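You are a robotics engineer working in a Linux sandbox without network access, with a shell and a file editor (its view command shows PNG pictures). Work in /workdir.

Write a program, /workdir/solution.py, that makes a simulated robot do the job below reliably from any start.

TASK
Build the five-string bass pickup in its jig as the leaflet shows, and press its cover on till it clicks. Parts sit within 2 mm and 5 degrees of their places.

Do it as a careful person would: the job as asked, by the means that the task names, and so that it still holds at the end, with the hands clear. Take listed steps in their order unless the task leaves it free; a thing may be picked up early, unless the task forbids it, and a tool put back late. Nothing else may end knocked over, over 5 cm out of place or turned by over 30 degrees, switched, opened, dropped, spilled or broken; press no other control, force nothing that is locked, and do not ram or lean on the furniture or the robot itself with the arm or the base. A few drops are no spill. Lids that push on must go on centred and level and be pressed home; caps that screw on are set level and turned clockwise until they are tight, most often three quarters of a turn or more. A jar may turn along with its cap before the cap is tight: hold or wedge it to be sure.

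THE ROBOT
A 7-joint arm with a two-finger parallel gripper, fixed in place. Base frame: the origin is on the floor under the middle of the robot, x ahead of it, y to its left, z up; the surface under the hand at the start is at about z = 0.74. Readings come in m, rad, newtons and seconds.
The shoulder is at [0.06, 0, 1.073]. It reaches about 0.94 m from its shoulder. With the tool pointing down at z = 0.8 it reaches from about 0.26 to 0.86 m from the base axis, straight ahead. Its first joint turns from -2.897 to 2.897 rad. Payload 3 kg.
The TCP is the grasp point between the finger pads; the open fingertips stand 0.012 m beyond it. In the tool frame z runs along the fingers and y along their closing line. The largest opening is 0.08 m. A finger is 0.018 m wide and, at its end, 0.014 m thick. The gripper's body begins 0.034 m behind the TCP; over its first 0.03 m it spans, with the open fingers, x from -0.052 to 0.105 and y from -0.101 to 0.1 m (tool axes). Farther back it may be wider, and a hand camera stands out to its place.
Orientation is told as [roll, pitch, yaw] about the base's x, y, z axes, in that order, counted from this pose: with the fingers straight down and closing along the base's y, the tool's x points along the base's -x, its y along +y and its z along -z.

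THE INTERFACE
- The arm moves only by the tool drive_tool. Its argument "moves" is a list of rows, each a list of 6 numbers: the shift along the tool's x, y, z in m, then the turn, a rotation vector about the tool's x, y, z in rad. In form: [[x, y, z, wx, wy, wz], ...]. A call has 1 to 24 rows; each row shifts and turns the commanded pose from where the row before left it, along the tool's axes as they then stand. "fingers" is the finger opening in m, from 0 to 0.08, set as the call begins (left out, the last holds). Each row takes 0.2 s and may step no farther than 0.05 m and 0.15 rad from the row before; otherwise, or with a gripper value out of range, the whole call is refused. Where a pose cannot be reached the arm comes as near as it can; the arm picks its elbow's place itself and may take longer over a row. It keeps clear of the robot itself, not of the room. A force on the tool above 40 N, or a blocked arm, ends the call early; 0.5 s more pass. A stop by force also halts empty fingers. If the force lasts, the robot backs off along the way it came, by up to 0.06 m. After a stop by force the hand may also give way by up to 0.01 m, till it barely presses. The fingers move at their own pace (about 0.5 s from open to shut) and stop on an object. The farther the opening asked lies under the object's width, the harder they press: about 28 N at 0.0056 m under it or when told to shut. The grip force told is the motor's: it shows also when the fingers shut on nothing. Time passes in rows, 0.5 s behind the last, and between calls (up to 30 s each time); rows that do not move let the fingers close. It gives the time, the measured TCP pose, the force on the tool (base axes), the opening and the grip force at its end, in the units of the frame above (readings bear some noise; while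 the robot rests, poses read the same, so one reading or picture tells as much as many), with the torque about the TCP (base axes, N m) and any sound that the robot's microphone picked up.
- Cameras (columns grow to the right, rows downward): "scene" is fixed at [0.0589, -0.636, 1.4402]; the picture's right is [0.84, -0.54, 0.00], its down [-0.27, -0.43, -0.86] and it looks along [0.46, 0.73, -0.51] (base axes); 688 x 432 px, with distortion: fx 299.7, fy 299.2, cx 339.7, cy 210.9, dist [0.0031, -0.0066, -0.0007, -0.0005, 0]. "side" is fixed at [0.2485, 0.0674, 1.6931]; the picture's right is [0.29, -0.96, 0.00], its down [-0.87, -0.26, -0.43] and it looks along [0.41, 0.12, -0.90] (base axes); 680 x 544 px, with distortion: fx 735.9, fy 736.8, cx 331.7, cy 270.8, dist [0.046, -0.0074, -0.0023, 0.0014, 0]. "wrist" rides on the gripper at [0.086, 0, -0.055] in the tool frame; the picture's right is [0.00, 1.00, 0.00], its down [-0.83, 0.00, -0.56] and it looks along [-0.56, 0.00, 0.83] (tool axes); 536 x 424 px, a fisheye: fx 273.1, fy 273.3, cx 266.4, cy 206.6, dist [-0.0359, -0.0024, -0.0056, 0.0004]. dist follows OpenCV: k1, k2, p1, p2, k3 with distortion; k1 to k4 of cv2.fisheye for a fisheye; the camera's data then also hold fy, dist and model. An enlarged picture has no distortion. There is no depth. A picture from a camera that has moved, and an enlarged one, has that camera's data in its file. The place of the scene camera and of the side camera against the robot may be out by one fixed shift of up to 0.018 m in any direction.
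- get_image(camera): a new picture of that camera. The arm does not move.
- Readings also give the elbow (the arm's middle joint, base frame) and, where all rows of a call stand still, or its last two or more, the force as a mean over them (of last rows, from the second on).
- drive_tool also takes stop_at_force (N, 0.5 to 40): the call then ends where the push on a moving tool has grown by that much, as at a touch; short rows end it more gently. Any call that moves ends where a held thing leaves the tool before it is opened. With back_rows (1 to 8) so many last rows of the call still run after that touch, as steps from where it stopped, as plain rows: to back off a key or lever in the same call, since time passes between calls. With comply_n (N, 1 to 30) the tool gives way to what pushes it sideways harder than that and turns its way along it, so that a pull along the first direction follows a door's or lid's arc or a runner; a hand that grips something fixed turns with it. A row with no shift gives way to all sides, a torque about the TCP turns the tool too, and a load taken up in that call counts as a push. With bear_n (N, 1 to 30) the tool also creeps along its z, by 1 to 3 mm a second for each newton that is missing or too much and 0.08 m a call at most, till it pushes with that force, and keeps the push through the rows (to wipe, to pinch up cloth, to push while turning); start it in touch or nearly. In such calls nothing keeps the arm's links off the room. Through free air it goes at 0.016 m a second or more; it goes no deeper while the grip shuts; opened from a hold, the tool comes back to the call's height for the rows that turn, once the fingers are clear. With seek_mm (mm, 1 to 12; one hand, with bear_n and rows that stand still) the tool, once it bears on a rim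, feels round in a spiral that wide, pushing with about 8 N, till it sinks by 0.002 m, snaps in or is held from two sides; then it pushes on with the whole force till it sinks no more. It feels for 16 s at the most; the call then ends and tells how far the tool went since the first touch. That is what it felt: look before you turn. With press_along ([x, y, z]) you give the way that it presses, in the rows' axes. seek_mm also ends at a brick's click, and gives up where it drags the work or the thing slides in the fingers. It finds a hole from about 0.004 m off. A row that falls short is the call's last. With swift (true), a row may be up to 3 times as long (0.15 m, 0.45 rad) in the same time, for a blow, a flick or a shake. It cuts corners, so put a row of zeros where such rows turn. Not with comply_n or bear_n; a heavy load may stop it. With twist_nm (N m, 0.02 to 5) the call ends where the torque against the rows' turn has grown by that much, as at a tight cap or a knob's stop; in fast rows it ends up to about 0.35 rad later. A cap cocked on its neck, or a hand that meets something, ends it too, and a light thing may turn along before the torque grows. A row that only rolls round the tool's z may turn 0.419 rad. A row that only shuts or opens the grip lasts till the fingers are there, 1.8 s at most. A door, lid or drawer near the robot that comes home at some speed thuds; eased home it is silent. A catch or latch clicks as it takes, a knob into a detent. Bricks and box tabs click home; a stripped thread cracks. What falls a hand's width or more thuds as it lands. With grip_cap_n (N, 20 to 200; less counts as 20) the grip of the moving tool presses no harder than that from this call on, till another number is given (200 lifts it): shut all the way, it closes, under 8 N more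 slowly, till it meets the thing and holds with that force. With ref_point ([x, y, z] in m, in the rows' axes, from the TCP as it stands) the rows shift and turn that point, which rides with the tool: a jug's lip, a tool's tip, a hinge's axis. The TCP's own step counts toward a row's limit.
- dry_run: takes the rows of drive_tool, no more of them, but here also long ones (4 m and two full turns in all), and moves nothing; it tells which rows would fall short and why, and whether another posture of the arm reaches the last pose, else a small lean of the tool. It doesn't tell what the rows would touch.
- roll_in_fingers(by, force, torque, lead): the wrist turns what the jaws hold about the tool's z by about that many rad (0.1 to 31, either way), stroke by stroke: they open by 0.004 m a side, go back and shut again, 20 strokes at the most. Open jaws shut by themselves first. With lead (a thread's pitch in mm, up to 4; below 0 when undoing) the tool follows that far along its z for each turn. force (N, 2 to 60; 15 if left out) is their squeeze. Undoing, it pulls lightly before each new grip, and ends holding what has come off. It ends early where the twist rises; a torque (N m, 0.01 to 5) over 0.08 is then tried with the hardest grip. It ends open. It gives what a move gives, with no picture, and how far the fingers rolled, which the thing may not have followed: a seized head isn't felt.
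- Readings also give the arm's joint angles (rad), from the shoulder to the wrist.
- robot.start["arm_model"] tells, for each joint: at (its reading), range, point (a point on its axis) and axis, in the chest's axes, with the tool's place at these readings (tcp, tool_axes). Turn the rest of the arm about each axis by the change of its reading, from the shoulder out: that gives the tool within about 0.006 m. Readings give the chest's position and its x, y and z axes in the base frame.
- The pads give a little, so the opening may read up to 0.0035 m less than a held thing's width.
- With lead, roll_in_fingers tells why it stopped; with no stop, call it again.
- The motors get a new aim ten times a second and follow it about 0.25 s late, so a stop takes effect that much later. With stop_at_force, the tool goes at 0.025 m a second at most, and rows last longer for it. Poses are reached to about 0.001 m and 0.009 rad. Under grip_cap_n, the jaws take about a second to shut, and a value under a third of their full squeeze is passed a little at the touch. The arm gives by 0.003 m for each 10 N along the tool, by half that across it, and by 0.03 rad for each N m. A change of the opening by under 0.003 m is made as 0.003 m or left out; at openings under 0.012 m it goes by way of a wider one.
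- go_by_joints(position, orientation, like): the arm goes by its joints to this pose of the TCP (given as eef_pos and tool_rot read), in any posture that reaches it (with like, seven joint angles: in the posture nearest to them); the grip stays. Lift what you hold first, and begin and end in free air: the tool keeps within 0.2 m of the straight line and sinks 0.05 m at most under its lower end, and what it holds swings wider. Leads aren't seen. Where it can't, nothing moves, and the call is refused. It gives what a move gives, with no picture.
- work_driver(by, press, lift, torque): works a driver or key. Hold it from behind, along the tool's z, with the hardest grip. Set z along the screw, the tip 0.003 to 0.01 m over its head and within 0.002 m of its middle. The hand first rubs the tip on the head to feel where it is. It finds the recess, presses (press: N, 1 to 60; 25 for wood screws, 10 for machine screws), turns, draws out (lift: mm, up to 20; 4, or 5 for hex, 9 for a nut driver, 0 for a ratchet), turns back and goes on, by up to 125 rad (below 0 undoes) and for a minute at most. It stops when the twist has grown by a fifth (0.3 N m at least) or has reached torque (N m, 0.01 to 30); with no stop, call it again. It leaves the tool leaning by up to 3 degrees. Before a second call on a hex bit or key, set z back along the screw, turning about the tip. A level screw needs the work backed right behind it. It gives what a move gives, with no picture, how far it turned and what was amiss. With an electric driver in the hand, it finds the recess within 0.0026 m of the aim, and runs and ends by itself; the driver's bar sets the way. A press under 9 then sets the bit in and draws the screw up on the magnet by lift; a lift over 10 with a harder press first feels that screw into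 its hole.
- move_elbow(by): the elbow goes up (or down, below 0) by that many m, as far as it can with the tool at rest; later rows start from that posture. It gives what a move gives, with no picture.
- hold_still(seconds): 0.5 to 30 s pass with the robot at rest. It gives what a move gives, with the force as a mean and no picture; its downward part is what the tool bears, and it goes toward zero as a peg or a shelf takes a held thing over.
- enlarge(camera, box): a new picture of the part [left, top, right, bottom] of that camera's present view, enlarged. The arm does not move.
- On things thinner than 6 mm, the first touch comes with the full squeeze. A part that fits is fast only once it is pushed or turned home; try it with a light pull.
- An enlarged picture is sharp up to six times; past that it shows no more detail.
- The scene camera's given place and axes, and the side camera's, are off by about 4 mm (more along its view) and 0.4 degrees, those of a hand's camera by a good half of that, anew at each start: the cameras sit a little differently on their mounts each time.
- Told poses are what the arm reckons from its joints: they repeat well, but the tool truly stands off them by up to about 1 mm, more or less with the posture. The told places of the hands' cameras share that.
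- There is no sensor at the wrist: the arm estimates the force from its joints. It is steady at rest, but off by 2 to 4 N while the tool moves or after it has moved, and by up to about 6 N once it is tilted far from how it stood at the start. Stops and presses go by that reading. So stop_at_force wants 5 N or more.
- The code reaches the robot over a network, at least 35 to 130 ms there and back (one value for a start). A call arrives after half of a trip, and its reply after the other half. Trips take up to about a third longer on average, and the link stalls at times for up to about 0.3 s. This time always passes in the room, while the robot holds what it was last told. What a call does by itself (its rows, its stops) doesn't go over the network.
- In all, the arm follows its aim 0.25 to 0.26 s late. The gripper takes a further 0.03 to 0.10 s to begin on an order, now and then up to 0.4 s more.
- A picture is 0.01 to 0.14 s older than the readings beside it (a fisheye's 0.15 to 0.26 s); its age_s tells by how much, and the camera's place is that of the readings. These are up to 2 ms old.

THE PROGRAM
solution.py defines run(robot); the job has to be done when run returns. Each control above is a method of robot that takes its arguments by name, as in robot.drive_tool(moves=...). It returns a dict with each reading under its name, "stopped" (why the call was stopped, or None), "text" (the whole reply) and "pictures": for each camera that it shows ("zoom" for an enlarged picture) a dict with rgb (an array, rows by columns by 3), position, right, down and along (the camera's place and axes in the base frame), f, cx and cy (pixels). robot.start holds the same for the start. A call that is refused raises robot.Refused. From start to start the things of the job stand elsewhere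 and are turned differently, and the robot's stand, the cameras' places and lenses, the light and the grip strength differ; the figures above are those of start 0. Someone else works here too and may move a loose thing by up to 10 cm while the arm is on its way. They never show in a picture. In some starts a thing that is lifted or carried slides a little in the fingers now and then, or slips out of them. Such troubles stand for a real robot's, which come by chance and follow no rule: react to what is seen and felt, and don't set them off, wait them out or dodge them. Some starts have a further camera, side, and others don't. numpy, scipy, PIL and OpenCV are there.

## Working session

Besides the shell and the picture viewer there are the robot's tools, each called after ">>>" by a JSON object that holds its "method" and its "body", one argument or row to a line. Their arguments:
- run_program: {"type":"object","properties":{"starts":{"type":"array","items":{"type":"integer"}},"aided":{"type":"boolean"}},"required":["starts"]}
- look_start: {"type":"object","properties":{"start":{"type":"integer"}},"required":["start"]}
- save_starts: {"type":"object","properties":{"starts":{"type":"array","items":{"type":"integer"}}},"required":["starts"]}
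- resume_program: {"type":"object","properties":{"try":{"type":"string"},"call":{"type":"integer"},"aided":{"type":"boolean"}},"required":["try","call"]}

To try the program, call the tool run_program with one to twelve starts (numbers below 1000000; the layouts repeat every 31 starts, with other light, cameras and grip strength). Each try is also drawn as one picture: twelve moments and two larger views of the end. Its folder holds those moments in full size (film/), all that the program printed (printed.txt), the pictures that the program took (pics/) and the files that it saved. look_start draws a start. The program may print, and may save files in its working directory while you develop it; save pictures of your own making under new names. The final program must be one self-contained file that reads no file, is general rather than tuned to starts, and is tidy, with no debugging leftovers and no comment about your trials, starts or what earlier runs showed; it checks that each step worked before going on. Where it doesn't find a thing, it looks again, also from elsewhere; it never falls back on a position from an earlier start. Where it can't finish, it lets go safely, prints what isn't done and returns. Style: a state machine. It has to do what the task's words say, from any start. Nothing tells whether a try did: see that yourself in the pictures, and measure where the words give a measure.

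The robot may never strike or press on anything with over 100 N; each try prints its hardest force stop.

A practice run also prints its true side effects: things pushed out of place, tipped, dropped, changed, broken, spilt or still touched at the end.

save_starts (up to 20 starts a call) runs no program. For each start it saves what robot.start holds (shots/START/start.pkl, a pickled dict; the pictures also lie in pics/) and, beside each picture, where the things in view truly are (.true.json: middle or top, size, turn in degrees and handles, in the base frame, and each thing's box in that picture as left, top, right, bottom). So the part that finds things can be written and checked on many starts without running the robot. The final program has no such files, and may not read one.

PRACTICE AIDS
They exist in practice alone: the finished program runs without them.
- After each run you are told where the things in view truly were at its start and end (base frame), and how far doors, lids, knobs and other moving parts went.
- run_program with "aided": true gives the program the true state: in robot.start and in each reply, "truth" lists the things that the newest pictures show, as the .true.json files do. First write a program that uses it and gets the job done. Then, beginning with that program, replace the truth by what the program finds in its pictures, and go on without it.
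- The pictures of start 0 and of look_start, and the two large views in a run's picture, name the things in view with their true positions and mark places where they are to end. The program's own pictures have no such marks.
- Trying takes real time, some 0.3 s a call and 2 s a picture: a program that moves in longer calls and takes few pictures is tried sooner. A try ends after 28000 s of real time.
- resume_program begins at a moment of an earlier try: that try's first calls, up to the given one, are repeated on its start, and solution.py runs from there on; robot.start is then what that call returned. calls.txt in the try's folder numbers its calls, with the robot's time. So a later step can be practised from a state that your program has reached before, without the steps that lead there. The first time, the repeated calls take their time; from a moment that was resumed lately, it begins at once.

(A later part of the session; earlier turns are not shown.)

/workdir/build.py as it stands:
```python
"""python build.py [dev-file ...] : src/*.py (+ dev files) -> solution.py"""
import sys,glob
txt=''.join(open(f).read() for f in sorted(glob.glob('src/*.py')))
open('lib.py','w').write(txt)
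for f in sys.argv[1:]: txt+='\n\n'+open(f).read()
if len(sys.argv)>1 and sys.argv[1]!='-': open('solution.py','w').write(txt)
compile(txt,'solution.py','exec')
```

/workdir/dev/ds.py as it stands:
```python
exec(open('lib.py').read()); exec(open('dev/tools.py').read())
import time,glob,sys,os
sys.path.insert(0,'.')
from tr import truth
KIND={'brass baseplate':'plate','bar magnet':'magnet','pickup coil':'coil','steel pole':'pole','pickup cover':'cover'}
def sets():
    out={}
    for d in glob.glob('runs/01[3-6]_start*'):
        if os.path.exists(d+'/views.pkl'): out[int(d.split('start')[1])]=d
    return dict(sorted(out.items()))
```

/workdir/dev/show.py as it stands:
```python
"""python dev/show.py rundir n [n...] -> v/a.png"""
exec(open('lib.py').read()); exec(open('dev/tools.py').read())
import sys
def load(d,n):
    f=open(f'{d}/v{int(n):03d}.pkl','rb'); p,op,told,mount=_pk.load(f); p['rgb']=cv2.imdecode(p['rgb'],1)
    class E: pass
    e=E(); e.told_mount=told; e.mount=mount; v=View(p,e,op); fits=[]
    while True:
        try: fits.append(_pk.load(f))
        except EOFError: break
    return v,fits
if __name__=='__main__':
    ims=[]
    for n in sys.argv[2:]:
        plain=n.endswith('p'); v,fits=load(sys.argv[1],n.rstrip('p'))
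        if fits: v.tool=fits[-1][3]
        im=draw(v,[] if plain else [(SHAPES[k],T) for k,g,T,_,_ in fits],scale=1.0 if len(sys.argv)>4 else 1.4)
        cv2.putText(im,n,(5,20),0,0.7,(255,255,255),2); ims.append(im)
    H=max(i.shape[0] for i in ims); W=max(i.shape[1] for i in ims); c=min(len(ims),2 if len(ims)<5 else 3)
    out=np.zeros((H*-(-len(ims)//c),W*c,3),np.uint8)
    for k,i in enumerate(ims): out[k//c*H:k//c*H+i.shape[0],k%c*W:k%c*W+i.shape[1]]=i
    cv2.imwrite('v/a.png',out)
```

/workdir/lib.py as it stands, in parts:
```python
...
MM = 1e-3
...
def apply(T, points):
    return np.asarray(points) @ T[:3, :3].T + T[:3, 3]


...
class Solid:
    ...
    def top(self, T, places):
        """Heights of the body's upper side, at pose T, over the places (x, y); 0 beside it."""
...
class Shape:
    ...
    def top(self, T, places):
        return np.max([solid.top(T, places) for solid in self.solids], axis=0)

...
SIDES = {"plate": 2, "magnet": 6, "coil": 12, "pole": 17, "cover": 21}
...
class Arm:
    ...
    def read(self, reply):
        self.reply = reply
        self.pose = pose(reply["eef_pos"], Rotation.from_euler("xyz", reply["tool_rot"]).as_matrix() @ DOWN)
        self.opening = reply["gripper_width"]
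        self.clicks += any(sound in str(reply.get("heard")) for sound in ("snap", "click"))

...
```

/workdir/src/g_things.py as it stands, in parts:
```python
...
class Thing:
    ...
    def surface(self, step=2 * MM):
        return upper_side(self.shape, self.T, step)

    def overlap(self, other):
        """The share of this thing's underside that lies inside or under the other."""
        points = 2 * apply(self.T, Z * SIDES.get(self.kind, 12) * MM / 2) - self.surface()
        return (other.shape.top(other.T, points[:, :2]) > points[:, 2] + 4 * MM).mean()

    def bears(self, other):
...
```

```bash
cd /workdir && python - <<'EOF'
p='src/g_things.py'; s=open(p).read()
a='''        points = 2 * apply(self.T, Z * SIDES.get(self.kind, 12) * MM / 2) - self.surface()
        return (other.shape.top(other.T, points[:, :2]) > points[:, 2] + 4 * MM).mean()
'''
b='''        height = SIDES.get(self.kind, 12) * MM
        points = 2 * apply(self.T, Z * height / 2) - self.surface()
        return (other.shape.top(other.T, points[:, :2]) > points[:, 2] + max(0.42 * height, 4 * MM)).mean()
'''
assert a in s; open(p,'w').write(s.replace(a,b))
EOF
python build.py dev/tools.py dev/trace.py; (python dev/t_det.py 25 > v/o1.txt &); python dev/t_det.py 27; sleep 3; cat v/o1.txt
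```

```text
27: tra 0.73 hol 0.87 pla 0.84 cov 0.83 coi 0.82 mag 0.83 pol 0.57 24s
25: tra 0.61 hol 0.95 pla 0.74 cov 0.79 coi 0.83 mag 0.81 pol 0.54 25s
```

>>> {"method": "run_program", "body": {
  "starts": [190,193,194,197,199,206]
}}

```text
start 190: the program ran to its end; ended at 1478 s after 872 calls; force stops 0; side effects: none; picture: runs/027_start190/film.png
truly, at the start (base frame, m): brass baseplate middle [0.365, 0.426, 0.758], turned 22.0 degrees; bar magnet middle [0.718, 0.455, 0.743], turned -156.0 degrees; pickup coil middle [0.587, 0.44, 0.746], turned -165.0 degrees; bar magnet middle [0.779, 0.405, 0.743], turned -44.0 degrees; pickup coil middle [0.489, 0.61, 0.746], turned 27.0 degrees; steel pole middle [0.683, 0.033, 0.748], turned -35.0 degrees; steel pole middle [0.451, 0.249, 0.748], turned 65.0 degrees; steel pole middle [0.481, 0.308, 0.748], turned -118.0 degrees; steel pole middle [0.509, 0.281, 0.748], turned 119.0 degrees; steel pole middle [0.715, 0.392, 0.748], turned -90.0 degrees; steel pole middle [0.54, 0.264, 0.748], turned -180.0 degrees; steel pole middle [0.551, 0.219, 0.748], turned 74.0 degrees; steel pole middle [0.579, 0.13, 0.748], turned 23.0 degrees; steel pole middle [0.623, 0.143, 0.748], turned 152.0 degrees; steel pole middle [0.583, 0.206, 0.748], turned 39.0 degrees; pickup cover middle [0.781, 0.263, 0.75], turned 133.0 degrees
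truly, at the end (base frame, m): brass baseplate middle [0.593, 0.324, 0.77], turned 135.0 degrees; bar magnet middle [0.601, 0.332, 0.767], turned -45.0 degrees; pickup coil middle [0.601, 0.332, 0.776], turned -45.0 degrees; bar magnet middle [0.585, 0.316, 0.767], turned -45.0 degrees; pickup coil middle [0.584, 0.316, 0.776], turned 135.0 degrees; steel pole middle [0.609, 0.291, 0.778], turned 11.0 degrees; steel pole middle [0.572, 0.328, 0.778], turned 80.0 degrees; steel pole middle [0.614, 0.319, 0.778], turned -84.0 degrees; steel pole middle [0.589, 0.344, 0.778], turned 148.0 degrees; steel pole middle [0.56, 0.341, 0.778], turned -102.0 degrees; steel pole middle [0.577, 0.357, 0.778], turned 180.0 degrees; steel pole middle [0.601, 0.332, 0.778], turned 121.0 degrees; steel pole middle [0.597, 0.303, 0.778], turned 38.0 degrees; steel pole middle [0.584, 0.316, 0.778], turned -177.0 degrees; steel pole middle [0.626, 0.307, 0.778], turned 83.0 degrees; pickup cover middle [0.781, 0.263, 0.75], turned 133.0 degrees
drag(magnet) drag(magnet) T[check c530] a pole does not sit in its place
T[choose c571] no pole can be reached
T[examine c630] the pole is not where it was seen
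T[choose c690] no pole can be reached
T[examine c731] the pole is not where it was seen
T[examine c772] the pole is not where it was seen
T[choose c813] no pole can be reached
T[examine c872] the pole is not where it was seen
calls 873 clock 1478 clicks 0
Not done. Not fitted: 1 x pole, 1 x cover
Last trouble: the pole is not where it was seen

start 193: the program ran to its end; ended at 949 s after 560 calls; force stops 0; side effects: none; picture: runs/027_start193/film.png
truly, at the start (base frame, m): brass baseplate middle [0.484, -0.217, 0.748], turned 129.0 degrees; bar magnet middle [0.47, -0.058, 0.743], turned 107.0 degrees; pickup coil middle [0.771, -0.091, 0.75], turned 157.0 degrees; bar magnet middle [0.599, -0.013, 0.758], turned -51.0 degrees; pickup coil middle [0.787, 0.013, 0.758], turned 74.0 degrees; steel pole middle [0.761, -0.216, 0.748], turned 159.0 degrees; steel pole middle [0.706, -0.524, 0.748], turned 35.0 degrees; steel pole middle [0.477, -0.579, 0.748], turned 100.0 degrees; steel pole middle [0.676, -0.321, 0.748], turned 96.0 degrees; steel pole middle [0.451, -0.412, 0.748], turned 152.0 degrees; steel pole middle [0.792, -0.476, 0.748], turned -113.0 degrees; steel pole middle [0.733, -0.246, 0.748], turned -143.0 degrees; steel pole middle [0.707, -0.197, 0.748], turned -147.0 degrees; steel pole middle [0.695, -0.163, 0.748], turned -140.0 degrees; steel pole middle [0.515, -0.346, 0.748], turned 159.0 degrees; pickup cover middle [0.734, -0.355, 0.75], turned -85.0 degrees
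truly, at the end (base frame, m): brass baseplate middle [0.599, -0.24, 0.77], turned -90.0 degrees; bar magnet middle [0.611, -0.24, 0.767], turned 90.0 degrees; pickup coil middle [0.611, -0.239, 0.776], turned -90.0 degrees; bar magnet middle [0.587, -0.239, 0.767], turned -90.0 degrees; pickup coil middle [0.587, -0.239, 0.776], turned 90.0 degrees; steel pole middle [0.587, -0.205, 0.778], turned 144.0 degrees; steel pole middle [0.587, -0.24, 0.778], turned 109.0 degrees; steel pole middle [0.587, -0.275, 0.778], turned 167.0 degrees; steel pole middle [0.611, -0.205, 0.778], turned 111.0 degrees; steel pole middle [0.587, -0.222, 0.778], turned -166.0 degrees; steel pole middle [0.587, -0.257, 0.778], turned -52.0 degrees; steel pole middle [0.611, -0.275, 0.778], turned -113.0 degrees; steel pole middle [0.611, -0.222, 0.778], turned -114.0 degrees; steel pole middle [0.611, -0.24, 0.778], turned -110.0 degrees; steel pole middle [0.611, -0.257, 0.778], turned -156.0 degrees; pickup cover middle [0.599, -0.24, 0.774], turned -90.0 degrees
set_down(pole) press(cover) calls 561 clock 948 clicks 1
The pickup is built and its cover is pressed home.

start 194: the program ran to its end; ended at 1028 s after 610 calls; force stops 0; side effects: none; picture: runs/027_start194/film.png
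truly, at the start (base frame, m): brass baseplate middle [0.336, 0.521, 0.763], turned 121.0 degrees; bar magnet middle [0.5, 0.53, 0.743], turned 103.0 degrees; pickup coil middle [0.298, 0.426, 0.746], turned -55.0 degrees; bar magnet middle [0.372, 0.716, 0.751], turned 77.0 degrees; pickup coil middle [0.509, 0.67, 0.754], turned 148.0 degrees; steel pole middle [0.591, 0.436, 0.748], turned -27.0 degrees; steel pole middle [0.731, 0.443, 0.748], turned 146.0 degrees; steel pole middle [0.365, 0.292, 0.748], turned 30.0 degrees; steel pole middle [0.61, 0.378, 0.748], turned 82.0 degrees; steel pole middle [0.505, 0.595, 0.748], turned 12.0 degrees; steel pole middle [0.565, 0.403, 0.748], turned 31.0 degrees; steel pole middle [0.614, 0.512, 0.748], turned 146.0 degrees; steel pole middle [0.434, 0.58, 0.748], turned 164.0 degrees; steel pole middle [0.422, 0.401, 0.748], turned -102.0 degrees; steel pole middle [0.675, 0.204, 0.748], turned 134.0 degrees; pickup cover middle [0.692, 0.375, 0.75], turned -129.0 degrees
truly, at the end (base frame, m): brass baseplate middle [0.451, 0.466, 0.77], turned 135.0 degrees; bar magnet middle [0.46, 0.474, 0.767], turned 135.0 degrees; pickup coil middle [0.46, 0.474, 0.776], turned -45.0 degrees; bar magnet middle [0.443, 0.458, 0.767], turned 135.0 degrees; pickup coil middle [0.443, 0.458, 0.776], turned 135.0 degrees; steel pole middle [0.485, 0.449, 0.778], turned 0.0 degrees; steel pole middle [0.456, 0.445, 0.778], turned 173.0 degrees; steel pole middle [0.444, 0.458, 0.778], turned 34.0 degrees; steel pole middle [0.431, 0.47, 0.778], turned 99.0 degrees; steel pole middle [0.472, 0.462, 0.778], turned 11.0 degrees; steel pole middle [0.46, 0.474, 0.778], turned 61.0 degrees; steel pole middle [0.419, 0.482, 0.778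], turned 146.0 degrees; steel pole middle [0.447, 0.486, 0.778], turned 165.0 degrees; steel pole middle [0.435, 0.499, 0.778], turned -57.0 degrees; steel pole middle [0.468, 0.433, 0.778], turned 172.0 degrees; pickup cover middle [0.451, 0.466, 0.774], turned -45.0 degrees
T[choose c114] no magnet was found
drag(coil) press(cover) calls 611 clock 1028 clicks 1
The pickup is built and its cover is pressed home.

start 197: the program ran to its end; ended at 1041 s after 615 calls; force stops 0; side effects: none; picture: runs/027_start197/film.png
truly, at the start (base frame, m): brass baseplate middle [0.325, 0.438, 0.748], turned 99.0 degrees; bar magnet middle [0.505, 0.433, 0.753], turned 175.0 degrees; pickup coil middle [0.532, 0.536, 0.76], turned -62.0 degrees; bar magnet middle [0.384, 0.573, 0.743], turned -14.0 degrees; pickup coil middle [0.622, 0.503, 0.746], turned 45.0 degrees; steel pole middle [0.56, 0.252, 0.748], turned -3.0 degrees; steel pole middle [0.492, 0.339, 0.748], turned 67.0 degrees; steel pole middle [0.701, 0.308, 0.748], turned -40.0 degrees; steel pole middle [0.459, 0.264, 0.748], turned -128.0 degrees; steel pole middle [0.495, 0.179, 0.748], turned 135.0 degrees; steel pole middle [0.605, 0.106, 0.748], turned 141.0 degrees; steel pole middle [0.575, 0.442, 0.748], turned -67.0 degrees; steel pole middle [0.525, 0.261, 0.748], turned -34.0 degrees; steel pole middle [0.56, 0.121, 0.748], turned -74.0 degrees; steel pole middle [0.857, 0.293, 0.748], turned 128.0 degrees; pickup cover middle [0.781, 0.244, 0.75], turned -44.0 degrees
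truly, at the end (base frame, m): brass baseplate middle [0.557, 0.36, 0.77], turned 135.0 degrees; bar magnet middle [0.565, 0.368, 0.767], turned 135.0 degrees; pickup coil middle [0.549, 0.352, 0.776], turned -45.0 degrees; bar magnet middle [0.55, 0.351, 0.767], turned -45.0 degrees; pickup coil middle [0.566, 0.368, 0.776], turned 135.0 degrees; steel pole middle [0.578, 0.355, 0.778], turned 27.0 degrees; steel pole middle [0.541, 0.393, 0.778], turned 112.0 degrees; steel pole middle [0.525, 0.376, 0.778], turned -24.0 degrees; steel pole middle [0.591, 0.343, 0.778], turned -112.0 degrees; steel pole middle [0.537, 0.364, 0.778], turned 166.0 degrees; steel pole middle [0.562, 0.339, 0.778], turned 171.0 degrees; steel pole middle [0.553, 0.381, 0.778], turned -37.0 degrees; steel pole middle [0.566, 0.368, 0.778], turned 11.0 degrees; steel pole middle [0.549, 0.352, 0.778], turned -42.0 degrees; steel pole middle [0.574, 0.327, 0.778], turned 22.0 degrees; pickup cover middle [0.557, 0.36, 0.774], turned -45.0 degrees
set_down(magnet) T[set_down c269] stopped in row 8: the held thing left the tool; the commanded pose is 
press(cover) calls 616 clock 1041 clicks 1
The pickup is built and its cover is pressed home.

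start 199: the program ran to its end; ended at 1347 s after 814 calls; force stops 0; side effects: none; picture: runs/027_start199/film.png
truly, at the start (base frame, m): brass baseplate middle [0.175, 0.725, 0.748], turned -120.0 degrees; bar magnet middle [0.242, 0.624, 0.757], turned -114.0 degrees; pickup coil middle [0.424, 0.722, 0.746], turned -136.0 degrees; bar magnet middle [0.453, 0.539, 0.754], turned 164.0 degrees; pickup coil middle [0.159, 0.59, 0.746], turned 110.0 degrees; steel pole middle [0.267, 0.416, 0.748], turned -31.0 degrees; steel pole middle [0.572, 0.401, 0.748], turned 82.0 degrees; steel pole middle [0.238, 0.436, 0.748], turned -111.0 degrees; steel pole middle [0.526, 0.49, 0.748], turned 42.0 degrees; steel pole middle [0.407, 0.325, 0.748], turned 104.0 degrees; steel pole middle [0.631, 0.445, 0.748], turned 52.0 degrees; steel pole middle [0.276, 0.354, 0.748], turned -38.0 degrees; steel pole middle [0.255, 0.522, 0.748], turned -138.0 degrees; steel pole middle [0.356, 0.636, 0.748], turned 100.0 degrees; steel pole middle [0.386, 0.397, 0.748], turned -8.0 degrees; pickup cover middle [0.527, 0.619, 0.75], turned -51.0 degrees
truly, at the end (base frame, m): brass baseplate middle [0.381, 0.536, 0.77], turned -45.0 degrees; bar magnet middle [0.39, 0.544, 0.767], turned -45.0 degrees; pickup coil middle [0.39, 0.544, 0.776], turned -45.0 degrees; bar magnet middle [0.373, 0.528, 0.767], turned 135.0 degrees; pickup coil middle [0.373, 0.528, 0.776], turned 135.0 degrees; steel pole middle [0.402, 0.532, 0.778], turned -32.0 degrees; steel pole middle [0.373, 0.528, 0.778], turned 80.0 degrees; steel pole middle [0.414, 0.52, 0.778], turned -125.0 degrees; steel pole middle [0.389, 0.545, 0.778], turned 71.0 degrees; steel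 pole middle [0.361, 0.54, 0.778], turned 103.0 degrees; steel pole middle [0.385, 0.516, 0.778], turned 55.0 degrees; steel pole middle [0.349, 0.553, 0.778], turned -52.0 degrees; steel pole middle [0.377, 0.557, 0.778], turned -152.0 degrees; steel pole middle [0.365, 0.569, 0.778], turned 99.0 degrees; steel pole middle [0.398, 0.503, 0.778], turned -7.0 degrees; pickup cover middle [0.381, 0.536, 0.774], turned -45.0 degrees
T[examine c123] the magnet is not where it was seen
T[pick c222] the coil has been moved
T[insert c381] stopped in row 3: the held thing left the tool; the commanded pose is 
T[examine c423] the pole is not where it was seen
T[examine c464] the pole is not where it was seen
solution.py:1801: UserWarning: Gimbal lock detected. Setting third angle to zero since it is not possible to uniquely determine all angles.
  state = getattr(job, state.name.lower())()
T[set_down c673] stopped in row 4: the held thing left the tool; the commanded pose is 
set_down(pole) set_down(pole) press(cover) calls 815 clock 1347 clicks 1
The pickup is built and its cover is pressed home.

start 206: the program ran to its end; ended at 927 s after 561 calls; force stops 0; side effects: none; picture: runs/027_start206/film.png
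truly, at the start (base frame, m): brass baseplate middle [0.339, 0.518, 0.763], turned 120.0 degrees; bar magnet middle [0.523, 0.626, 0.743], turned -177.0 degrees; pickup coil middle [0.564, 0.385, 0.746], turned -41.0 degrees; bar magnet middle [0.421, 0.568, 0.752], turned -75.0 degrees; pickup coil middle [0.408, 0.763, 0.755], turned 94.0 degrees; steel pole middle [0.319, 0.381, 0.748], turned 60.0 degrees; steel pole middle [0.493, 0.574, 0.748], turned -80.0 degrees; steel pole middle [0.323, 0.346, 0.748], turned 29.0 degrees; steel pole middle [0.543, 0.517, 0.748], turned 59.0 degrees; steel pole middle [0.597, 0.42, 0.748], turned 35.0 degrees; steel pole middle [0.264, 0.356, 0.748], turned 83.0 degrees; steel pole middle [0.562, 0.091, 0.748], turned 175.0 degrees; steel pole middle [0.441, 0.326, 0.748], turned 150.0 degrees; steel pole middle [0.667, 0.281, 0.748], turned -80.0 degrees; steel pole middle [0.366, 0.358, 0.748], turned 134.0 degrees; pickup cover middle [0.685, 0.44, 0.75], turned 0.0 degrees
truly, at the end (base frame, m): brass baseplate middle [0.452, 0.465, 0.77], turned 135.0 degrees; bar magnet middle [0.444, 0.458, 0.767], turned 135.0 degrees; pickup coil middle [0.444, 0.457, 0.776], turned -45.0 degrees; bar magnet middle [0.46, 0.474, 0.767], turned -45.0 degrees; pickup coil middle [0.46, 0.474, 0.776], turned 135.0 degrees; steel pole middle [0.419, 0.482, 0.778], turned 45.0 degrees; steel pole middle [0.448, 0.486, 0.778], turned -81.0 degrees; steel pole middle [0.431, 0.47, 0.778], turned 11.0 degrees; steel pole middle [0.436, 0.498, 0.778], turned 74.0 degrees; steel pole middle [0.485, 0.449, 0.778], turned 49.0 degrees; steel pole middle [0.444, 0.457, 0.778], turned 63.0 degrees; steel pole middle [0.468, 0.432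, 0.778], turned -153.0 degrees; steel pole middle [0.472, 0.461, 0.778], turned 168.0 degrees; steel pole middle [0.456, 0.445, 0.778], turned -64.0 degrees; steel pole middle [0.46, 0.473, 0.778], turned 163.0 degrees; pickup cover middle [0.452, 0.465, 0.774], turned 135.0 degrees
drag(coil) press(cover) calls 562 clock 927 clicks 1
The pickup is built and its cover is pressed home.
```

```bash
cd /workdir && grep -n -B14 -A50 "TROUBLE a pole" runs/027_start190/log.txt | cut -c1-150; n=$(grep -B1 "TROUBLE a pole" runs/027_start190/log.txt | head -1 | grep -o "v\[[0-9, ]*\]" | tr -d 'v[],'); set -- $n; python dev/show.py runs/027_start190 $1p $2p $2
```

```text
436-      fit jig v[126] [ 0.22 -0.18  0.17] [-0.06  0.01 -0.05] 0.73
437-      fit coil v[126] [ 0.23 -0.4  -0.04] [ 0.01 -0.    0.13] 0.63
438-      fit pole v[127] [-0.1  -0.07  0.66] [ 0.03  0.23 -0.  ] 0.82
439-      fit jig v[127] [ 0.15 -0.01 -0.02] [-0.07  0.01 -0.06] 0.74
440-      fit coil v[127] [ 0.22 -0.35 -0.01] [ 0.01 -0.01  0.22] 0.62
441-      centred in 2: [ 0.35 -0.08  0.39] [ 0.4  -1.01 -0.05]
442-      feel 6 True left [-0.2   0.   -4.92] F [ 2.9 -0.8  2.3]
443-      let go at [ 0.38 -0.18  8.09] [ 0.31 -0.93 -0.05]
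444-      fingers 13.5 -> 13.6 z 799.6 grip 0.0
445-== check call522 t900 pole
446-      fit jig v[128] [ 0.21 -0.06  0.31] [ 0.19  0.1  -0.  ] 0.77
447-      fit jig v[129] [0.05 0.02 0.13] [-0.    0.05 -0.03] 0.74
448-      fit pole v[128, 129] [ 0.82  0.49 -0.31] [-0.76 -1.35  0.  ] 0.66
449-      fit pole v[128, 129] [ 0.23  0.44 -2.  ] [-0.69 -0.79  0.  ] 0.53
450:   TROUBLE a pole does not sit in its place
451-== recover call530 t913 pole
452-      fingers 83.6 -> 79.6 z 871.1 grip 0.1
453-== survey call531 t914 pole
454-    tray [503.35 489.85 747.71] 0.77 True 
455-    holder [708.31 172.07 746.51] 0.90 True 
456-    leaflet [848.85 508.67 871.09] 1.00 False toppled
457-    cover [780.27 262.8  750.71] 0.78 True 
458-    pole [592.   300.44 791.43] 0.58 False 
459-== choose call563 t949 pole
460-    PICK State.INSERT pole [592.   300.44 791.43] 0.3s
461-    held [ 0.  0. 22.] rot [ 0.  0. 75.] open 24
462-== examine call563 t949 pole
463-      seen pole v145 [ 1.86  2.52 -6.6 ] 0.43 False tilt 0.2
464-      seen pole v146 [  4.38   2.5  -11.78] 0.45 False tilt 0.1
465-== choose call571 t979 pole
466-   TROUBLE no pole can be reached
467-== recover call571 t979 
468-      fingers 83.6 -> 79.6 z 906.2 grip 0.1
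469-== survey call572 t981 
470-    tray [503.25 490.02 747.71] 0.75 True 
471-    holder [708.54 172.17 746.51] 0.92 True 
472-    leaflet [848.41 509.1  871.09] 1.00 False toppled
473-    cover [780.8  263.06 750.71] 0.73 True 
474-    pole [861.46   1.09 748.71] 0.46 True 
475-== choose call622 t1034 
476-    PICK State.INSERT pole [861.46   1.09 748.71] 0.3s
477-    held [ 1.52 -0.   22.8 ] rot [ 4.02  6.92 30.24] open 24
478-== examine call622 t1034 pole
479-      seen pole v171 [-1.5   0.75  0.  ] 0.15 True tilt 0.0
480-      seen pole v172 [-1.48  0.86  0.  ] 0.14 True tilt 0.0
481-   TROUBLE the pole is not where it was seen
482-== recover call630 t1076 pole
483-      fingers 83.6 -> 79.6 z 863.6 grip 0.1
484-== survey call631 t1077 pole
485-    tray [503.15 489.78 747.71] 0.75 True 
486-    holder [708.58 172.06 746.51] 0.95 True 
487-    leaflet [846.99 510.51 871.09] 1.00 False toppled
488-    cover [780.92 263.15 750.71] 0.75 True 
489-    pole [615.44 321.37 780.05] 0.62 False toppled
490-== choose call682 t1135 pole
491-    EXAMINE None pole [615.44 321.37 780.05] 0.0s
492-== examine call682 t1135 pole
493-      seen pole v197 [-7.75  0.53  0.16] 0.19 False tilt 79.6
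494-      seen pole v198 [-7.13 -2.92 -0.86] 0.43 False tilt 84.6
495-== choose call690 t1176 pole
496-   TROUBLE no pole can be reached
497-== recover call690 t1176 
498-      fingers 83.6 -> 79.6 z 894.8 grip 0.1
499-== survey call691 t1178 
500-    tray [503.26 489.86 747.71] 0.77 True 
```

View /workdir/v/a.png

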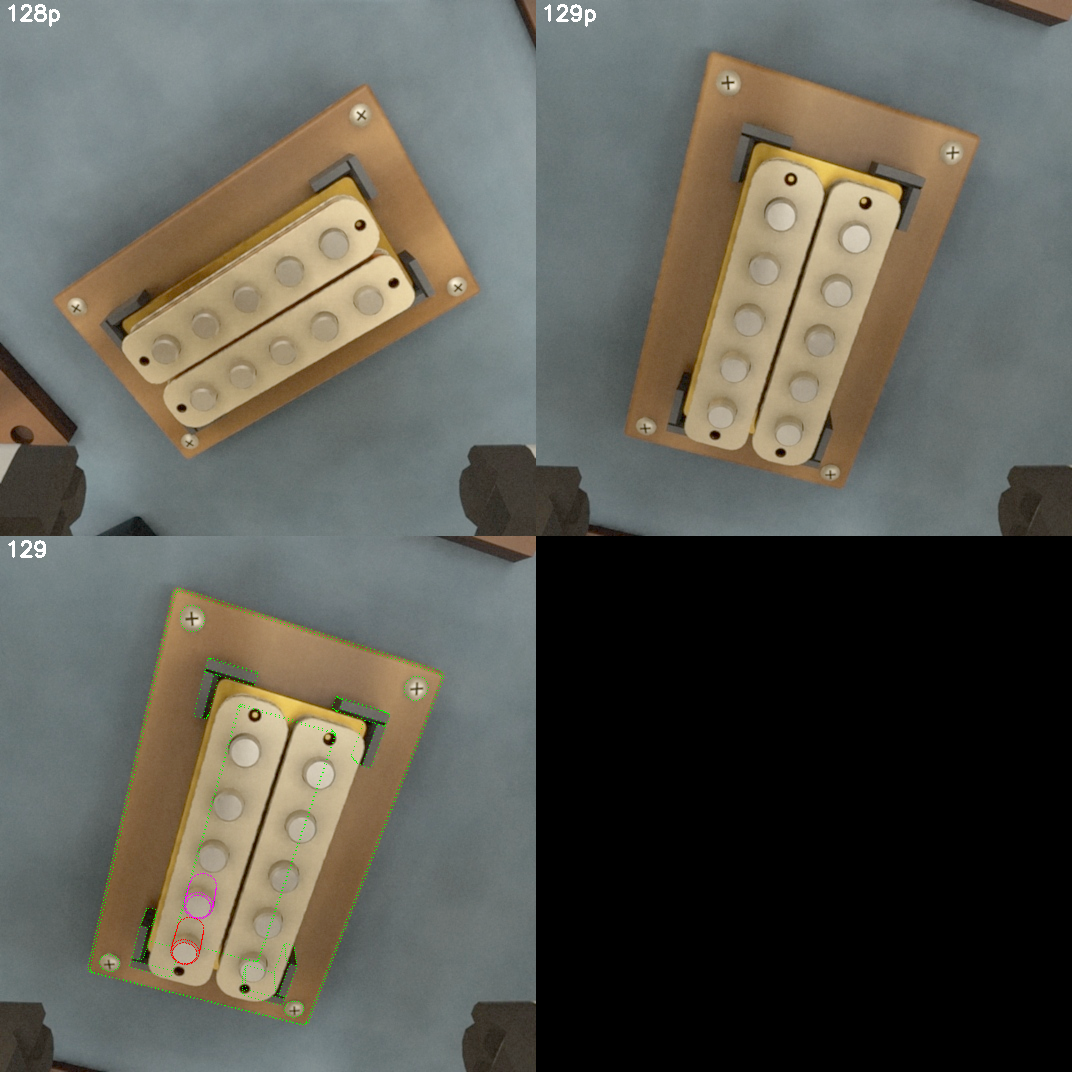

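```bash
cd /workdir; ls; wc -l src/*.py; cat src/j_job.py
```

```text
build.py
det.sh
dev
lib.py
mont.py
pics
runs
sheet.py
shots
solution.py
src
start0
tr.py
v
  186 src/a_geom.py
   91 src/b_shapes.py
  121 src/c_arm.py
  144 src/d_eye.py
  153 src/e_search.py
   73 src/f_survey.py
  229 src/g_things.py
  243 src/h_plan.py
  148 src/i_bench.py
  419 src/j_job.py
 1807 total


# ---------------------------------------------------------------- the job, as a state machine

State = Enum("State", "LOCATE SURVEY CHOOSE EXAMINE PICK DRAG TIP INSERT SET_DOWN CHECK PRESS RECOVER FINISH END")
# state: how the part is handled; way: the poses for that; then: the state after a pick.
Plan = namedtuple("Plan", "state part way then")

MOST_SETBACKS = 24
MOST_STEPS = 400
TABLE_DROP = 1.5 * MM
# Spots to look at (along and across the jig) and the reach of the search, for each survey in turn.
SURVEYS = [
    ([(a * s, b) for b, s in ((-0.16, 1), (0.0, -1), (0.15, 1)) for a in (-0.32, -0.16, 0, 0.16, 0.32)], (0.40, 0.30)),
    ([(a * s, b) for b, s in ((-0.24, 1), (-0.1, -1), (0.04, 1), (0.17, -1))
      for a in (-0.4, -0.24, -0.08, 0.08, 0.24, 0.4)], (0.5, 0.38)),
]
# Wrist twists (degrees, the best first) for two looks at a thing from different sides.
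SIDES_TO_LOOK_FROM = ((-20, -50, 10, -85), (120, 90, 150, 60, 180))
# The part that each kind is lined up with.
BASES = {"magnet": "plate", "coil": "plate", "pole": "coil", "cover": "plate"}
FOOTPRINT = np.array([(a * 57, b * 30, 26) for a, b in QUADRANTS]) * MM


class Job:
    """Each state is the method of its name, which gives the next state."""

    def __init__(self, robot):
        self.arm = Arm(robot)
        self.eye = Eye(self.arm)
        self.bench = None
        self.plan = None
        self.gripped = self.held = None
        self.seat = None
        self.tried = []
        self.survey_turn = 0
        self.presses = Counter()
        self.setbacks = []

    # ------------------------------------------------------------ moves that several states use

    def go(self, goal, opening=None):
        body = [hand_points(0.08), hand_points(0.0)]
        if self.held is not None:
            body.append(apply(self.held, self.plan.part.shape.points[::3]))
        options = {} if opening is None else {"fingers": float(opening)}
        way = route(self.arm.pose, goal, self.bench.ground(), np.vstack(body))
        self.arm.follow(way[:4])
        self.arm.follow(way[4:], **options)
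        self.arm.slide(goal, 20 * MM, rest=3, **options)

    def views_from_above(self, points):
        """Yields views of the points from two sides, as far as the arm can get there."""
        for twists in SIDES_TO_LOOK_FROM:
            stand = next(vantages(self.eye, points.mean(axis=0), self.bench.ground(), twists), None)
            if stand is not None:
                self.go(stand, 0.08)
                yield self.eye.look(points, 14)

    def let_go(self):
        self.held = None
        self.arm.fingers(self.plan.way.width + RELEASE)
        self.arm.slide(shift(*way_in(self.arm.pose) * 20 * MM) @ self.arm.pose, 5 * MM)

    def find_in_hand(self, view):
        """Finds how the part sits between the fingers, in which it may have slid or swung."""
        kind, T = self.plan.part.kind, view.tool @ self.gripped
        spread = spread_of(kind, np.array([0.6, 0.6, 1.2]) * MM, 0.04)
        moves = itertools.product((0,) if kind == "pole" else (0, -6, 6, -12, 12), (0, 2, 4, 7), (0, -10, 10, -20, 20))
        steps = [difference(T, shift(z=-z * MM) @ view.tool @ shift(x * MM) @ turn(Y * np.radians(pitch)) @ self.gripped)
                 for x, z, pitch in sorted(moves, key=norm)]
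        T, agreement = best_fit(kind, T, [view], spread, 2.5 * MM, (), steps, 0.68)
        if agreement < 0.35:
            raise Trouble(f"the {kind} does not show in the fingers")
        self.held = inverse(view.tool) @ T

    def sight_seat(self):
        """Looks at the held part and at its seat. Gives the jig's pose as that seat bears it out."""
        bench, part = self.bench, self.plan.part
        view = self.eye.look(np.vstack([apply(self.arm.pose @ self.held, part.shape.corners), apply(bench.jig, FOOTPRINT)]), 12)
        self.find_in_hand(view)
        in_hand = [(part.shape, view.tool @ self.held)]
        built = list(bench.built.values())
        jig, agreement = best_fit("jig", bench.jig, [view], np.repeat([1.5 * MM, 0.005], 3), 2.5 * MM, in_hand + blockers_of(built))
        if part.kind in BASES:
            base = bench.built[BASES[part.kind], self.seat // len(HOLES)]
            move = jig @ inverse(bench.jig)
            others = [(thing.shape, move @ thing.T) for thing in [bench.frame, *built] if thing is not base]
            spread = [0.6 * MM, 0.6 * MM, 0.2 * MM, 0.002, 0.002, 0.01]
            T, agreement = best_fit(base.kind, move @ base.T, [view], spread, 1.2 * MM, in_hand + others)
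            jig = T @ inverse(base.T) @ bench.jig
        if agreement < 0.25:
            raise Trouble(f"the seat for the {part.kind} does not show")
        return jig

    def centre(self, target):
        """Brings the held part to the target. What the arm's coarse steps leave is made up by a slight tilt."""
        arm, part = self.arm, self.plan.part
        play = HANDLING[part.kind].play * MM
        foot = part.shape.corners[part.shape.corners[:, 2] < 0.1 * MM]
        for attempt in range(8):
            T = arm.pose @ self.held
            misses = apply(target, foot) - apply(T, foot)
            if norm(misses[:, :2]).max() < play * (1 + attempt / 8):
                return
            miss, lever = misses.mean(axis=0) * [1, 1, 0], T[:3, 3] - arm.pose[:3, 3]
            if part.kind == "pole" and norm(miss) < 0.8 * MM:
                arm.slide(shift(*arm.pose[:3, 3]) @ turn(np.cross(lever, miss) / norm(lever) ** 2) @ pose(axes=arm.pose[:3, :3]), rest=3)
            else:
                arm.slide(target @ inverse(self.held), rest=3)

    # ------------------------------------------------------------ the states

    def locate(self):
        rough = find_jig(self.arm, self.eye)
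        jig = calibrate(self.eye, rough, calibration_views(self.arm, self.eye, rough))
        if jig is None:
            raise Trouble("the views of the jig do not agree")
        self.bench = Bench(jig)
        return State.SURVEY

    def survey(self):
        spots, reach = SURVEYS[self.survey_turn % len(SURVEYS)]
        views = []
        for stand in survey_stands(self.eye, self.bench.jig, spots):
            if views:
                self.arm.travel(stand)
            else:
                self.go(stand, 0.08)
            views.append(self.eye.enlarge([151, 92, 381, 290]))
        self.bench.take_stock(views, *reach)
        return State.CHOOSE

    def choose(self):
        bench, kind = self.bench, self.bench.next_kind()
        if kind is None:
            return State.FINISH
        wanted = [thing for thing in bench.loose if thing.kind == kind]
        if not wanted:
            self.survey_turn += 1
            raise Trouble(f"no {kind} was found")
        self.plan = next(plans(bench, wanted, self.tried), None)
        if self.plan is None:
            self.tried.clear()
            self.survey_turn += 1
            raise Trouble(f"no {kind} can be reached")
        return self.plan.state if self.plan.part.close_views else State.EXAMINE

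    def examine(self):
        bench, part = self.bench, self.plan.part
        views, seen = [], part
        for view in self.views_from_above(part.corners):
            views.append(view)
            seen = seen_again(part, seen.T, views, bench)
            if part.on_table and seen.on_table and seen.agreement > 0.55:
                break
        if not views or seen.agreement < 0.4:
            bench.empty_places.append((part.kind, part.middle))
            raise Trouble(f"the {part.kind} is not where it was seen")
        bench.loose.remove(part)
        for index in bench.free_seats(part.kind):
            if bench.is_seated(part.kind, index, seen.T):
                bench.build(part.kind, index)
                return State.CHECK
        seen.close_views = views
        bench.loose.append(seen)
        return State.CHOOSE

    def pick(self):
        arm, part, grasp = self.arm, self.plan.part, self.plan.way
        up = way_in(grasp.tool)
        rise = part.corners[:, 2].max() - apply(grasp.tool, Z * FINGERTIP)[2] + 12 * MM
        self.go(shift(*up * rise) @ grasp.tool, grasp.opening)
        tool = self.follow_part(part) @ grasp.tool
        arm.settle(shift(*up * rise) @ tool)
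        skims = part.on_table and apply(tool, hand_points(grasp.width))[:, 2].min() < self.bench.table + 1.5 * MM
        touched = arm.feel(shift(*-up * 4 * MM * skims) @ tool)
        if touched and (arm.pose - tool)[:3, 3] @ up > 2 * MM:
            self.tried.append(tool)
            raise Trouble(f"the fingers met something on their way to the {part.kind}")
        arm.fingers(0)
        if not -4.5 * MM < arm.opening - grasp.width < 2 * MM:
            self.tried.append(tool)
            arm.fingers(grasp.opening)
            raise Trouble(f"the fingers did not get the {part.kind}")
        self.gripped = self.held = shift(difference(arm.pose, tool)[0]) @ grasp.held
        self.bench.loose.remove(part)
        arm.slide(shift(*up * 15 * MM) @ arm.pose, 4 * MM, rest=0)
        return self.plan.then

    def follow_part(self, part):
        """Looks at the part from just above it, and gives the move by which it is off its known pose."""
        view = self.eye.look(part.corners, 14)
        others = blockers_of(self.bench.near(part.middle, without=part))
        spread = spread_of(part.kind, 2 * MM, 0.03)
        if part.on_table:
            upright = np.abs(part.T[2, :3])
            spread *= np.r_[1 - 0.75 * upright, 0.03 + upright]
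        T, agreement = best_fit(part.kind, part.T, [view], spread, 3 * MM, others)
        if agreement < 0.3:
            raise Trouble(f"the {part.kind} has been moved")
        if not part.on_table:
            T, _ = best_fit(part.kind, T, [*part.close_views, view], spread, 1.5 * MM, others)
        return T @ inverse(part.T)

    def insert(self):
        arm, bench, kind = self.arm, self.bench, self.plan.part.kind
        handling, self.seat = HANDLING[kind], bench.free_seats(kind)[0]
        ground = bench.ground()

        def placing_now():
            return best_placing(self.held, self.plan.way.width, bench.seat_goals(kind), ground, (handling.drop + 1) * MM)

        def over(goal, height):
            return shift(z=(handling.entry + height) * MM) @ goal

        arm.clicks = 0
        placing = placing_now()
        if placing is not None:
            self.go(over(placing.goal, 10) @ inverse(self.held))
            self.sight_seat()
            placing = placing_now()
        if placing is None:
            return State.SET_DOWN
        if norm(difference(arm.pose @ self.held, placing.goal)[3:]) > 0.5:
            self.go(over(placing.goal, 10) @ inverse(self.held))
        for offset in ((0, 0), (0, 0), (0.6, 0), (-0.6, 0), (0, 0.6), (0, -0.6)):
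            arm.slide(over(placing.goal, 3) @ inverse(self.held), rest=3)
            goal = self.sight_seat() @ inverse(bench.jig) @ placing.goal @ shift(*np.multiply(offset, MM))
            self.centre(over(goal, 3))
            height = (arm.pose @ self.held)[2, 3] - goal[2, 3]
            arm.feel(shift(z=placing.drop - height - 3 * MM) @ arm.pose)
            height = (arm.pose @ self.held)[2, 3] - goal[2, 3]
            if height < (handling.entry + placing.drop / MM) / 2 * MM:
                if placing.drop > 0:
                    arm.rise(1 * MM)
                bench.build(kind, self.seat)
                self.let_go()
                if kind == "cover":
                    return State.PRESS
                return State.CHOOSE if kind == "pole" and bench.free_seats(kind) else State.CHECK
            arm.rise(3 * MM)
        return State.SET_DOWN

    def set_down(self):
        arm, bench, part = self.arm, self.bench, self.plan.part
        ground = bench.ground()
        placings = (best_placing(self.held, self.plan.way.width, bench.table_goals(part, ground, attitudes), ground, drop)
                    for drop in (TABLE_DROP, 15 * MM) for attitudes in ways_to_rest(part))
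        placing = next(filter(None, placings), None)
        if placing is None:
            raise Trouble(f"there is no place to put the {part.kind}")
        self.go(shift(z=25 * MM) @ placing.tool)
        arm.feel(shift(z=-8 * MM) @ placing.tool)
        T = settle_on_table(part.shape, arm.pose @ self.held, bench.table)
        self.let_go()
        bench.loose.append(Thing(part.kind, canonical(part.kind, T), on_table=True))
        return State.CHOOSE

    def drag(self):
        arm, part = self.arm, self.plan.part
        tool, opening, path = self.plan.way
        self.tried.append(tool)
        self.go(shift(z=25 * MM) @ tool, opening)
        self.follow_part(part)
        if not arm.feel(shift(z=-5 * MM) @ tool):
            raise Trouble(f"the {part.kind} was not felt")
        stops = [shift(*offset) @ arm.pose for offset in [(0, 0), *path]]
        steps = [T for a, b in zip(stops, stops[1:]) for T in line(a, b, 3 * MM)]
        arm.follow(stops[:1] * 3 + steps, rest=1, bear_n=7, press_along=(-arm.pose[2, :3]).tolist())
        arm.rise(20 * MM)
        self.bench.loose[self.bench.loose.index(part)] = Thing(part.kind, shift(*path[-1]) @ part.T)
        return State.SURVEY

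    def tip(self):
        arm, part = self.arm, self.plan.part
        tools, opening = self.plan.way
        self.tried.append(tools[0])
        self.go(shift(z=18 * MM) @ tools[0], opening)
        move = self.follow_part(part)
        arm.settle(shift(z=18 * MM) @ move @ tools[0])
        if not arm.feel(shift(z=-5 * MM) @ move @ tools[0]):
            raise Trouble(f"the {part.kind} was not felt")
        move = shift(z=-1.5 * MM) @ arm.pose @ inverse(tools[0])
        arm.follow([move @ tool for tool in tools], rest=1)
        arm.rise(20 * MM)
        return State.SURVEY

    def check(self):
        """Looks at the uppermost layer of the pickup from two sides."""
        bench, kind = self.bench, self.plan.part.kind
        views = list(self.views_from_above(bench.frame.corners))
        for view in views:
            blockers = blockers_of(bench.built.values())
            jig, _ = best_fit("jig", bench.jig, [view], np.repeat([1.5 * MM, 0.005], 3), 2.5 * MM, blockers)
            view.tool = bench.jig @ inverse(jig) @ view.tool
        for (other, index), thing in list(bench.built.items()):
            if other != kind:
                continue
            steps = [(0, 0, z * MM, 0, 0, 0) for z in (0, 2.5, 5, 8, 12)]
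            blockers = blockers_of(bench.near(thing.middle, without=thing, distance=0.08))
            T, agreement = best_fit(kind, thing.T, views, spread_of(kind, 1.5 * MM, 0.05), 2 * MM, blockers, steps, 0.6)
            if self.arm.clicks if kind == "cover" else agreement > 0.3 and bench.is_seated(kind, index, T):
                continue
            beside, above = bench.off_seat(kind, index, T)
            self.seat = index
            self.presses[kind, index] += 1
            if agreement > 0.3 and beside < 2.5 * MM and above > -2 * MM and self.presses[kind, index] % 3:
                return State.PRESS
            del bench.built[kind, index]
            raise Trouble(f"a {kind} does not sit in its place")
        return State.CHOOSE

    def press(self):
        arm, kind = self.arm, self.plan.part.kind
        thing = self.bench.built[kind, self.seat]
        ways = presses(thing, self.bench.ground(without=thing))
        if not ways:
            raise Trouble(f"there is no room to press on the {kind}")
        tool, opening = ways[0]
        self.go(shift(z=(HANDLING[kind].entry + 8) * MM) @ tool, opening)
        arm.settle(shift(z=(HANDLING[kind].entry + 8) * MM) @ tool)
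        arm.feel(shift(z=-4 * MM) @ tool)
        for force in (28, 33):
            if kind == "cover" and not arm.clicks:
                arm.feel(shift(z=-20 * MM) @ tool, force=force)
        arm.rise(20 * MM)
        return State.CHECK

    def recover(self):
        if len(self.setbacks) > MOST_SETBACKS:
            return State.FINISH
        if self.bench is None:
            return State.LOCATE
        if self.held is not None:
            self.arm.fingers(0)
            if self.arm.opening > 3 * MM:
                return State.SET_DOWN
        self.held = None
        self.arm.fingers(self.arm.opening + RELEASE)
        return State.SURVEY

    def finish(self):
        if self.held is not None:
            self.arm.feel(shift(z=self.bench.table - self.arm.pose[2, 3]) @ self.arm.pose)
            self.let_go()
        self.arm.rise(max(TABLE_GUESS + 0.16 - self.arm.pose[2, 3], 0.01), 20 * MM)
        return State.END

    def report(self):
        missing = {kind: len(self.bench.free_seats(kind) if self.bench else SEATS[kind]) for kind in SEATS}
        if any(missing.values()):
            print("Not done. Not fitted:", ", ".join(f"{count} x {kind}" for kind, count in missing.items() if count))
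            print("Last trouble:", self.setbacks[-1] if self.setbacks else "too many steps")
        else:
            print("The pickup is built and its cover is pressed home.")


def ways_to_rest(part):
    """Sets of attitudes in which the part may be put on the table, the most useful first.

    A lying pole is best let go at a tilt from which it settles upright."""
    if not is_toppled(part):
        return [[resting(part.shape)]]
    if part.kind != "pole":
        return [[resting(part.shape, roll=90)]]
    standing = [[resting(part.shape, pitch=end + side * tilt) for end in (0, 180) for side in (1, -1)] for tilt in (13, 17)]
    return standing + [[resting(part.shape, pitch=pitch) for pitch in (90, -90)]]


def plans(bench, wanted, tried):
    """Yields ways to get on with one of the wanted parts, the most direct first."""
    def carry(part, ground, goals, drop, then):
        grasp = best_grasp(grasps(part, ground), lambda held, width: best_placing(held, width, goals, ground, drop), tried)
        if grasp:
            yield Plan(State.PICK, part, grasp, then)

    def aside(part):
        ground = bench.ground(without=part)
        way = is_toppled(part) and part.on_table and part.kind != "pole" and tipping_path(part, ground)
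        if way and not is_among(way[0][0], tried):
            yield Plan(State.TIP, part, way, None)
        for attitudes in ways_to_rest(part):
            yield from carry(part, ground, bench.table_goals(part, ground, attitudes), TABLE_DROP, State.SET_DOWN)
        ways = presses(part, ground) if part.kind != "pole" else []
        for tool, opening in [way for way in ways if not is_among(way[0], tried)][:6]:
            path = drag_path(part, tool, opening, ground)
            if path is not None:
                yield Plan(State.DRAG, part, (tool, opening, path), None)

    parts = [thing for thing in bench.loose if bench.is_on_work(thing)] or wanted
    parts = sorted(map(bench.uppermost, parts), key=lambda part: (not part.close_views, norm(part.middle - bench.jig[:3, 3])))
    for part in parts:
        if part in wanted and not is_toppled(part) and not any(bench.is_on_work(t) for t in bench.loose if t is not part):
            drop = HANDLING[part.kind].drop * MM
            yield from carry(part, bench.ground(without=part), bench.seat_goals(part.kind), drop, State.INSERT)
    for part in parts:
        if not part.close_views:
            yield Plan(State.EXAMINE, part, None, None)
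        yield from aside(part)
    for other in bench.loose:
        if other not in parts and any(gap_between(other, part) < 30 * MM for part in parts):
            yield from aside(other)


def run(robot):
    job = Job(robot)
    state = State.LOCATE
    for step in itertools.count():
        if step == MOST_STEPS:
            state = State.FINISH
        try:
            state = getattr(job, state.name.lower())()
        except (Trouble, robot.Refused) as trouble:
            job.setbacks.append(str(trouble))
            state = State.END if state is State.FINISH else State.RECOVER
        if state is State.END:
            break
    job.report()
```

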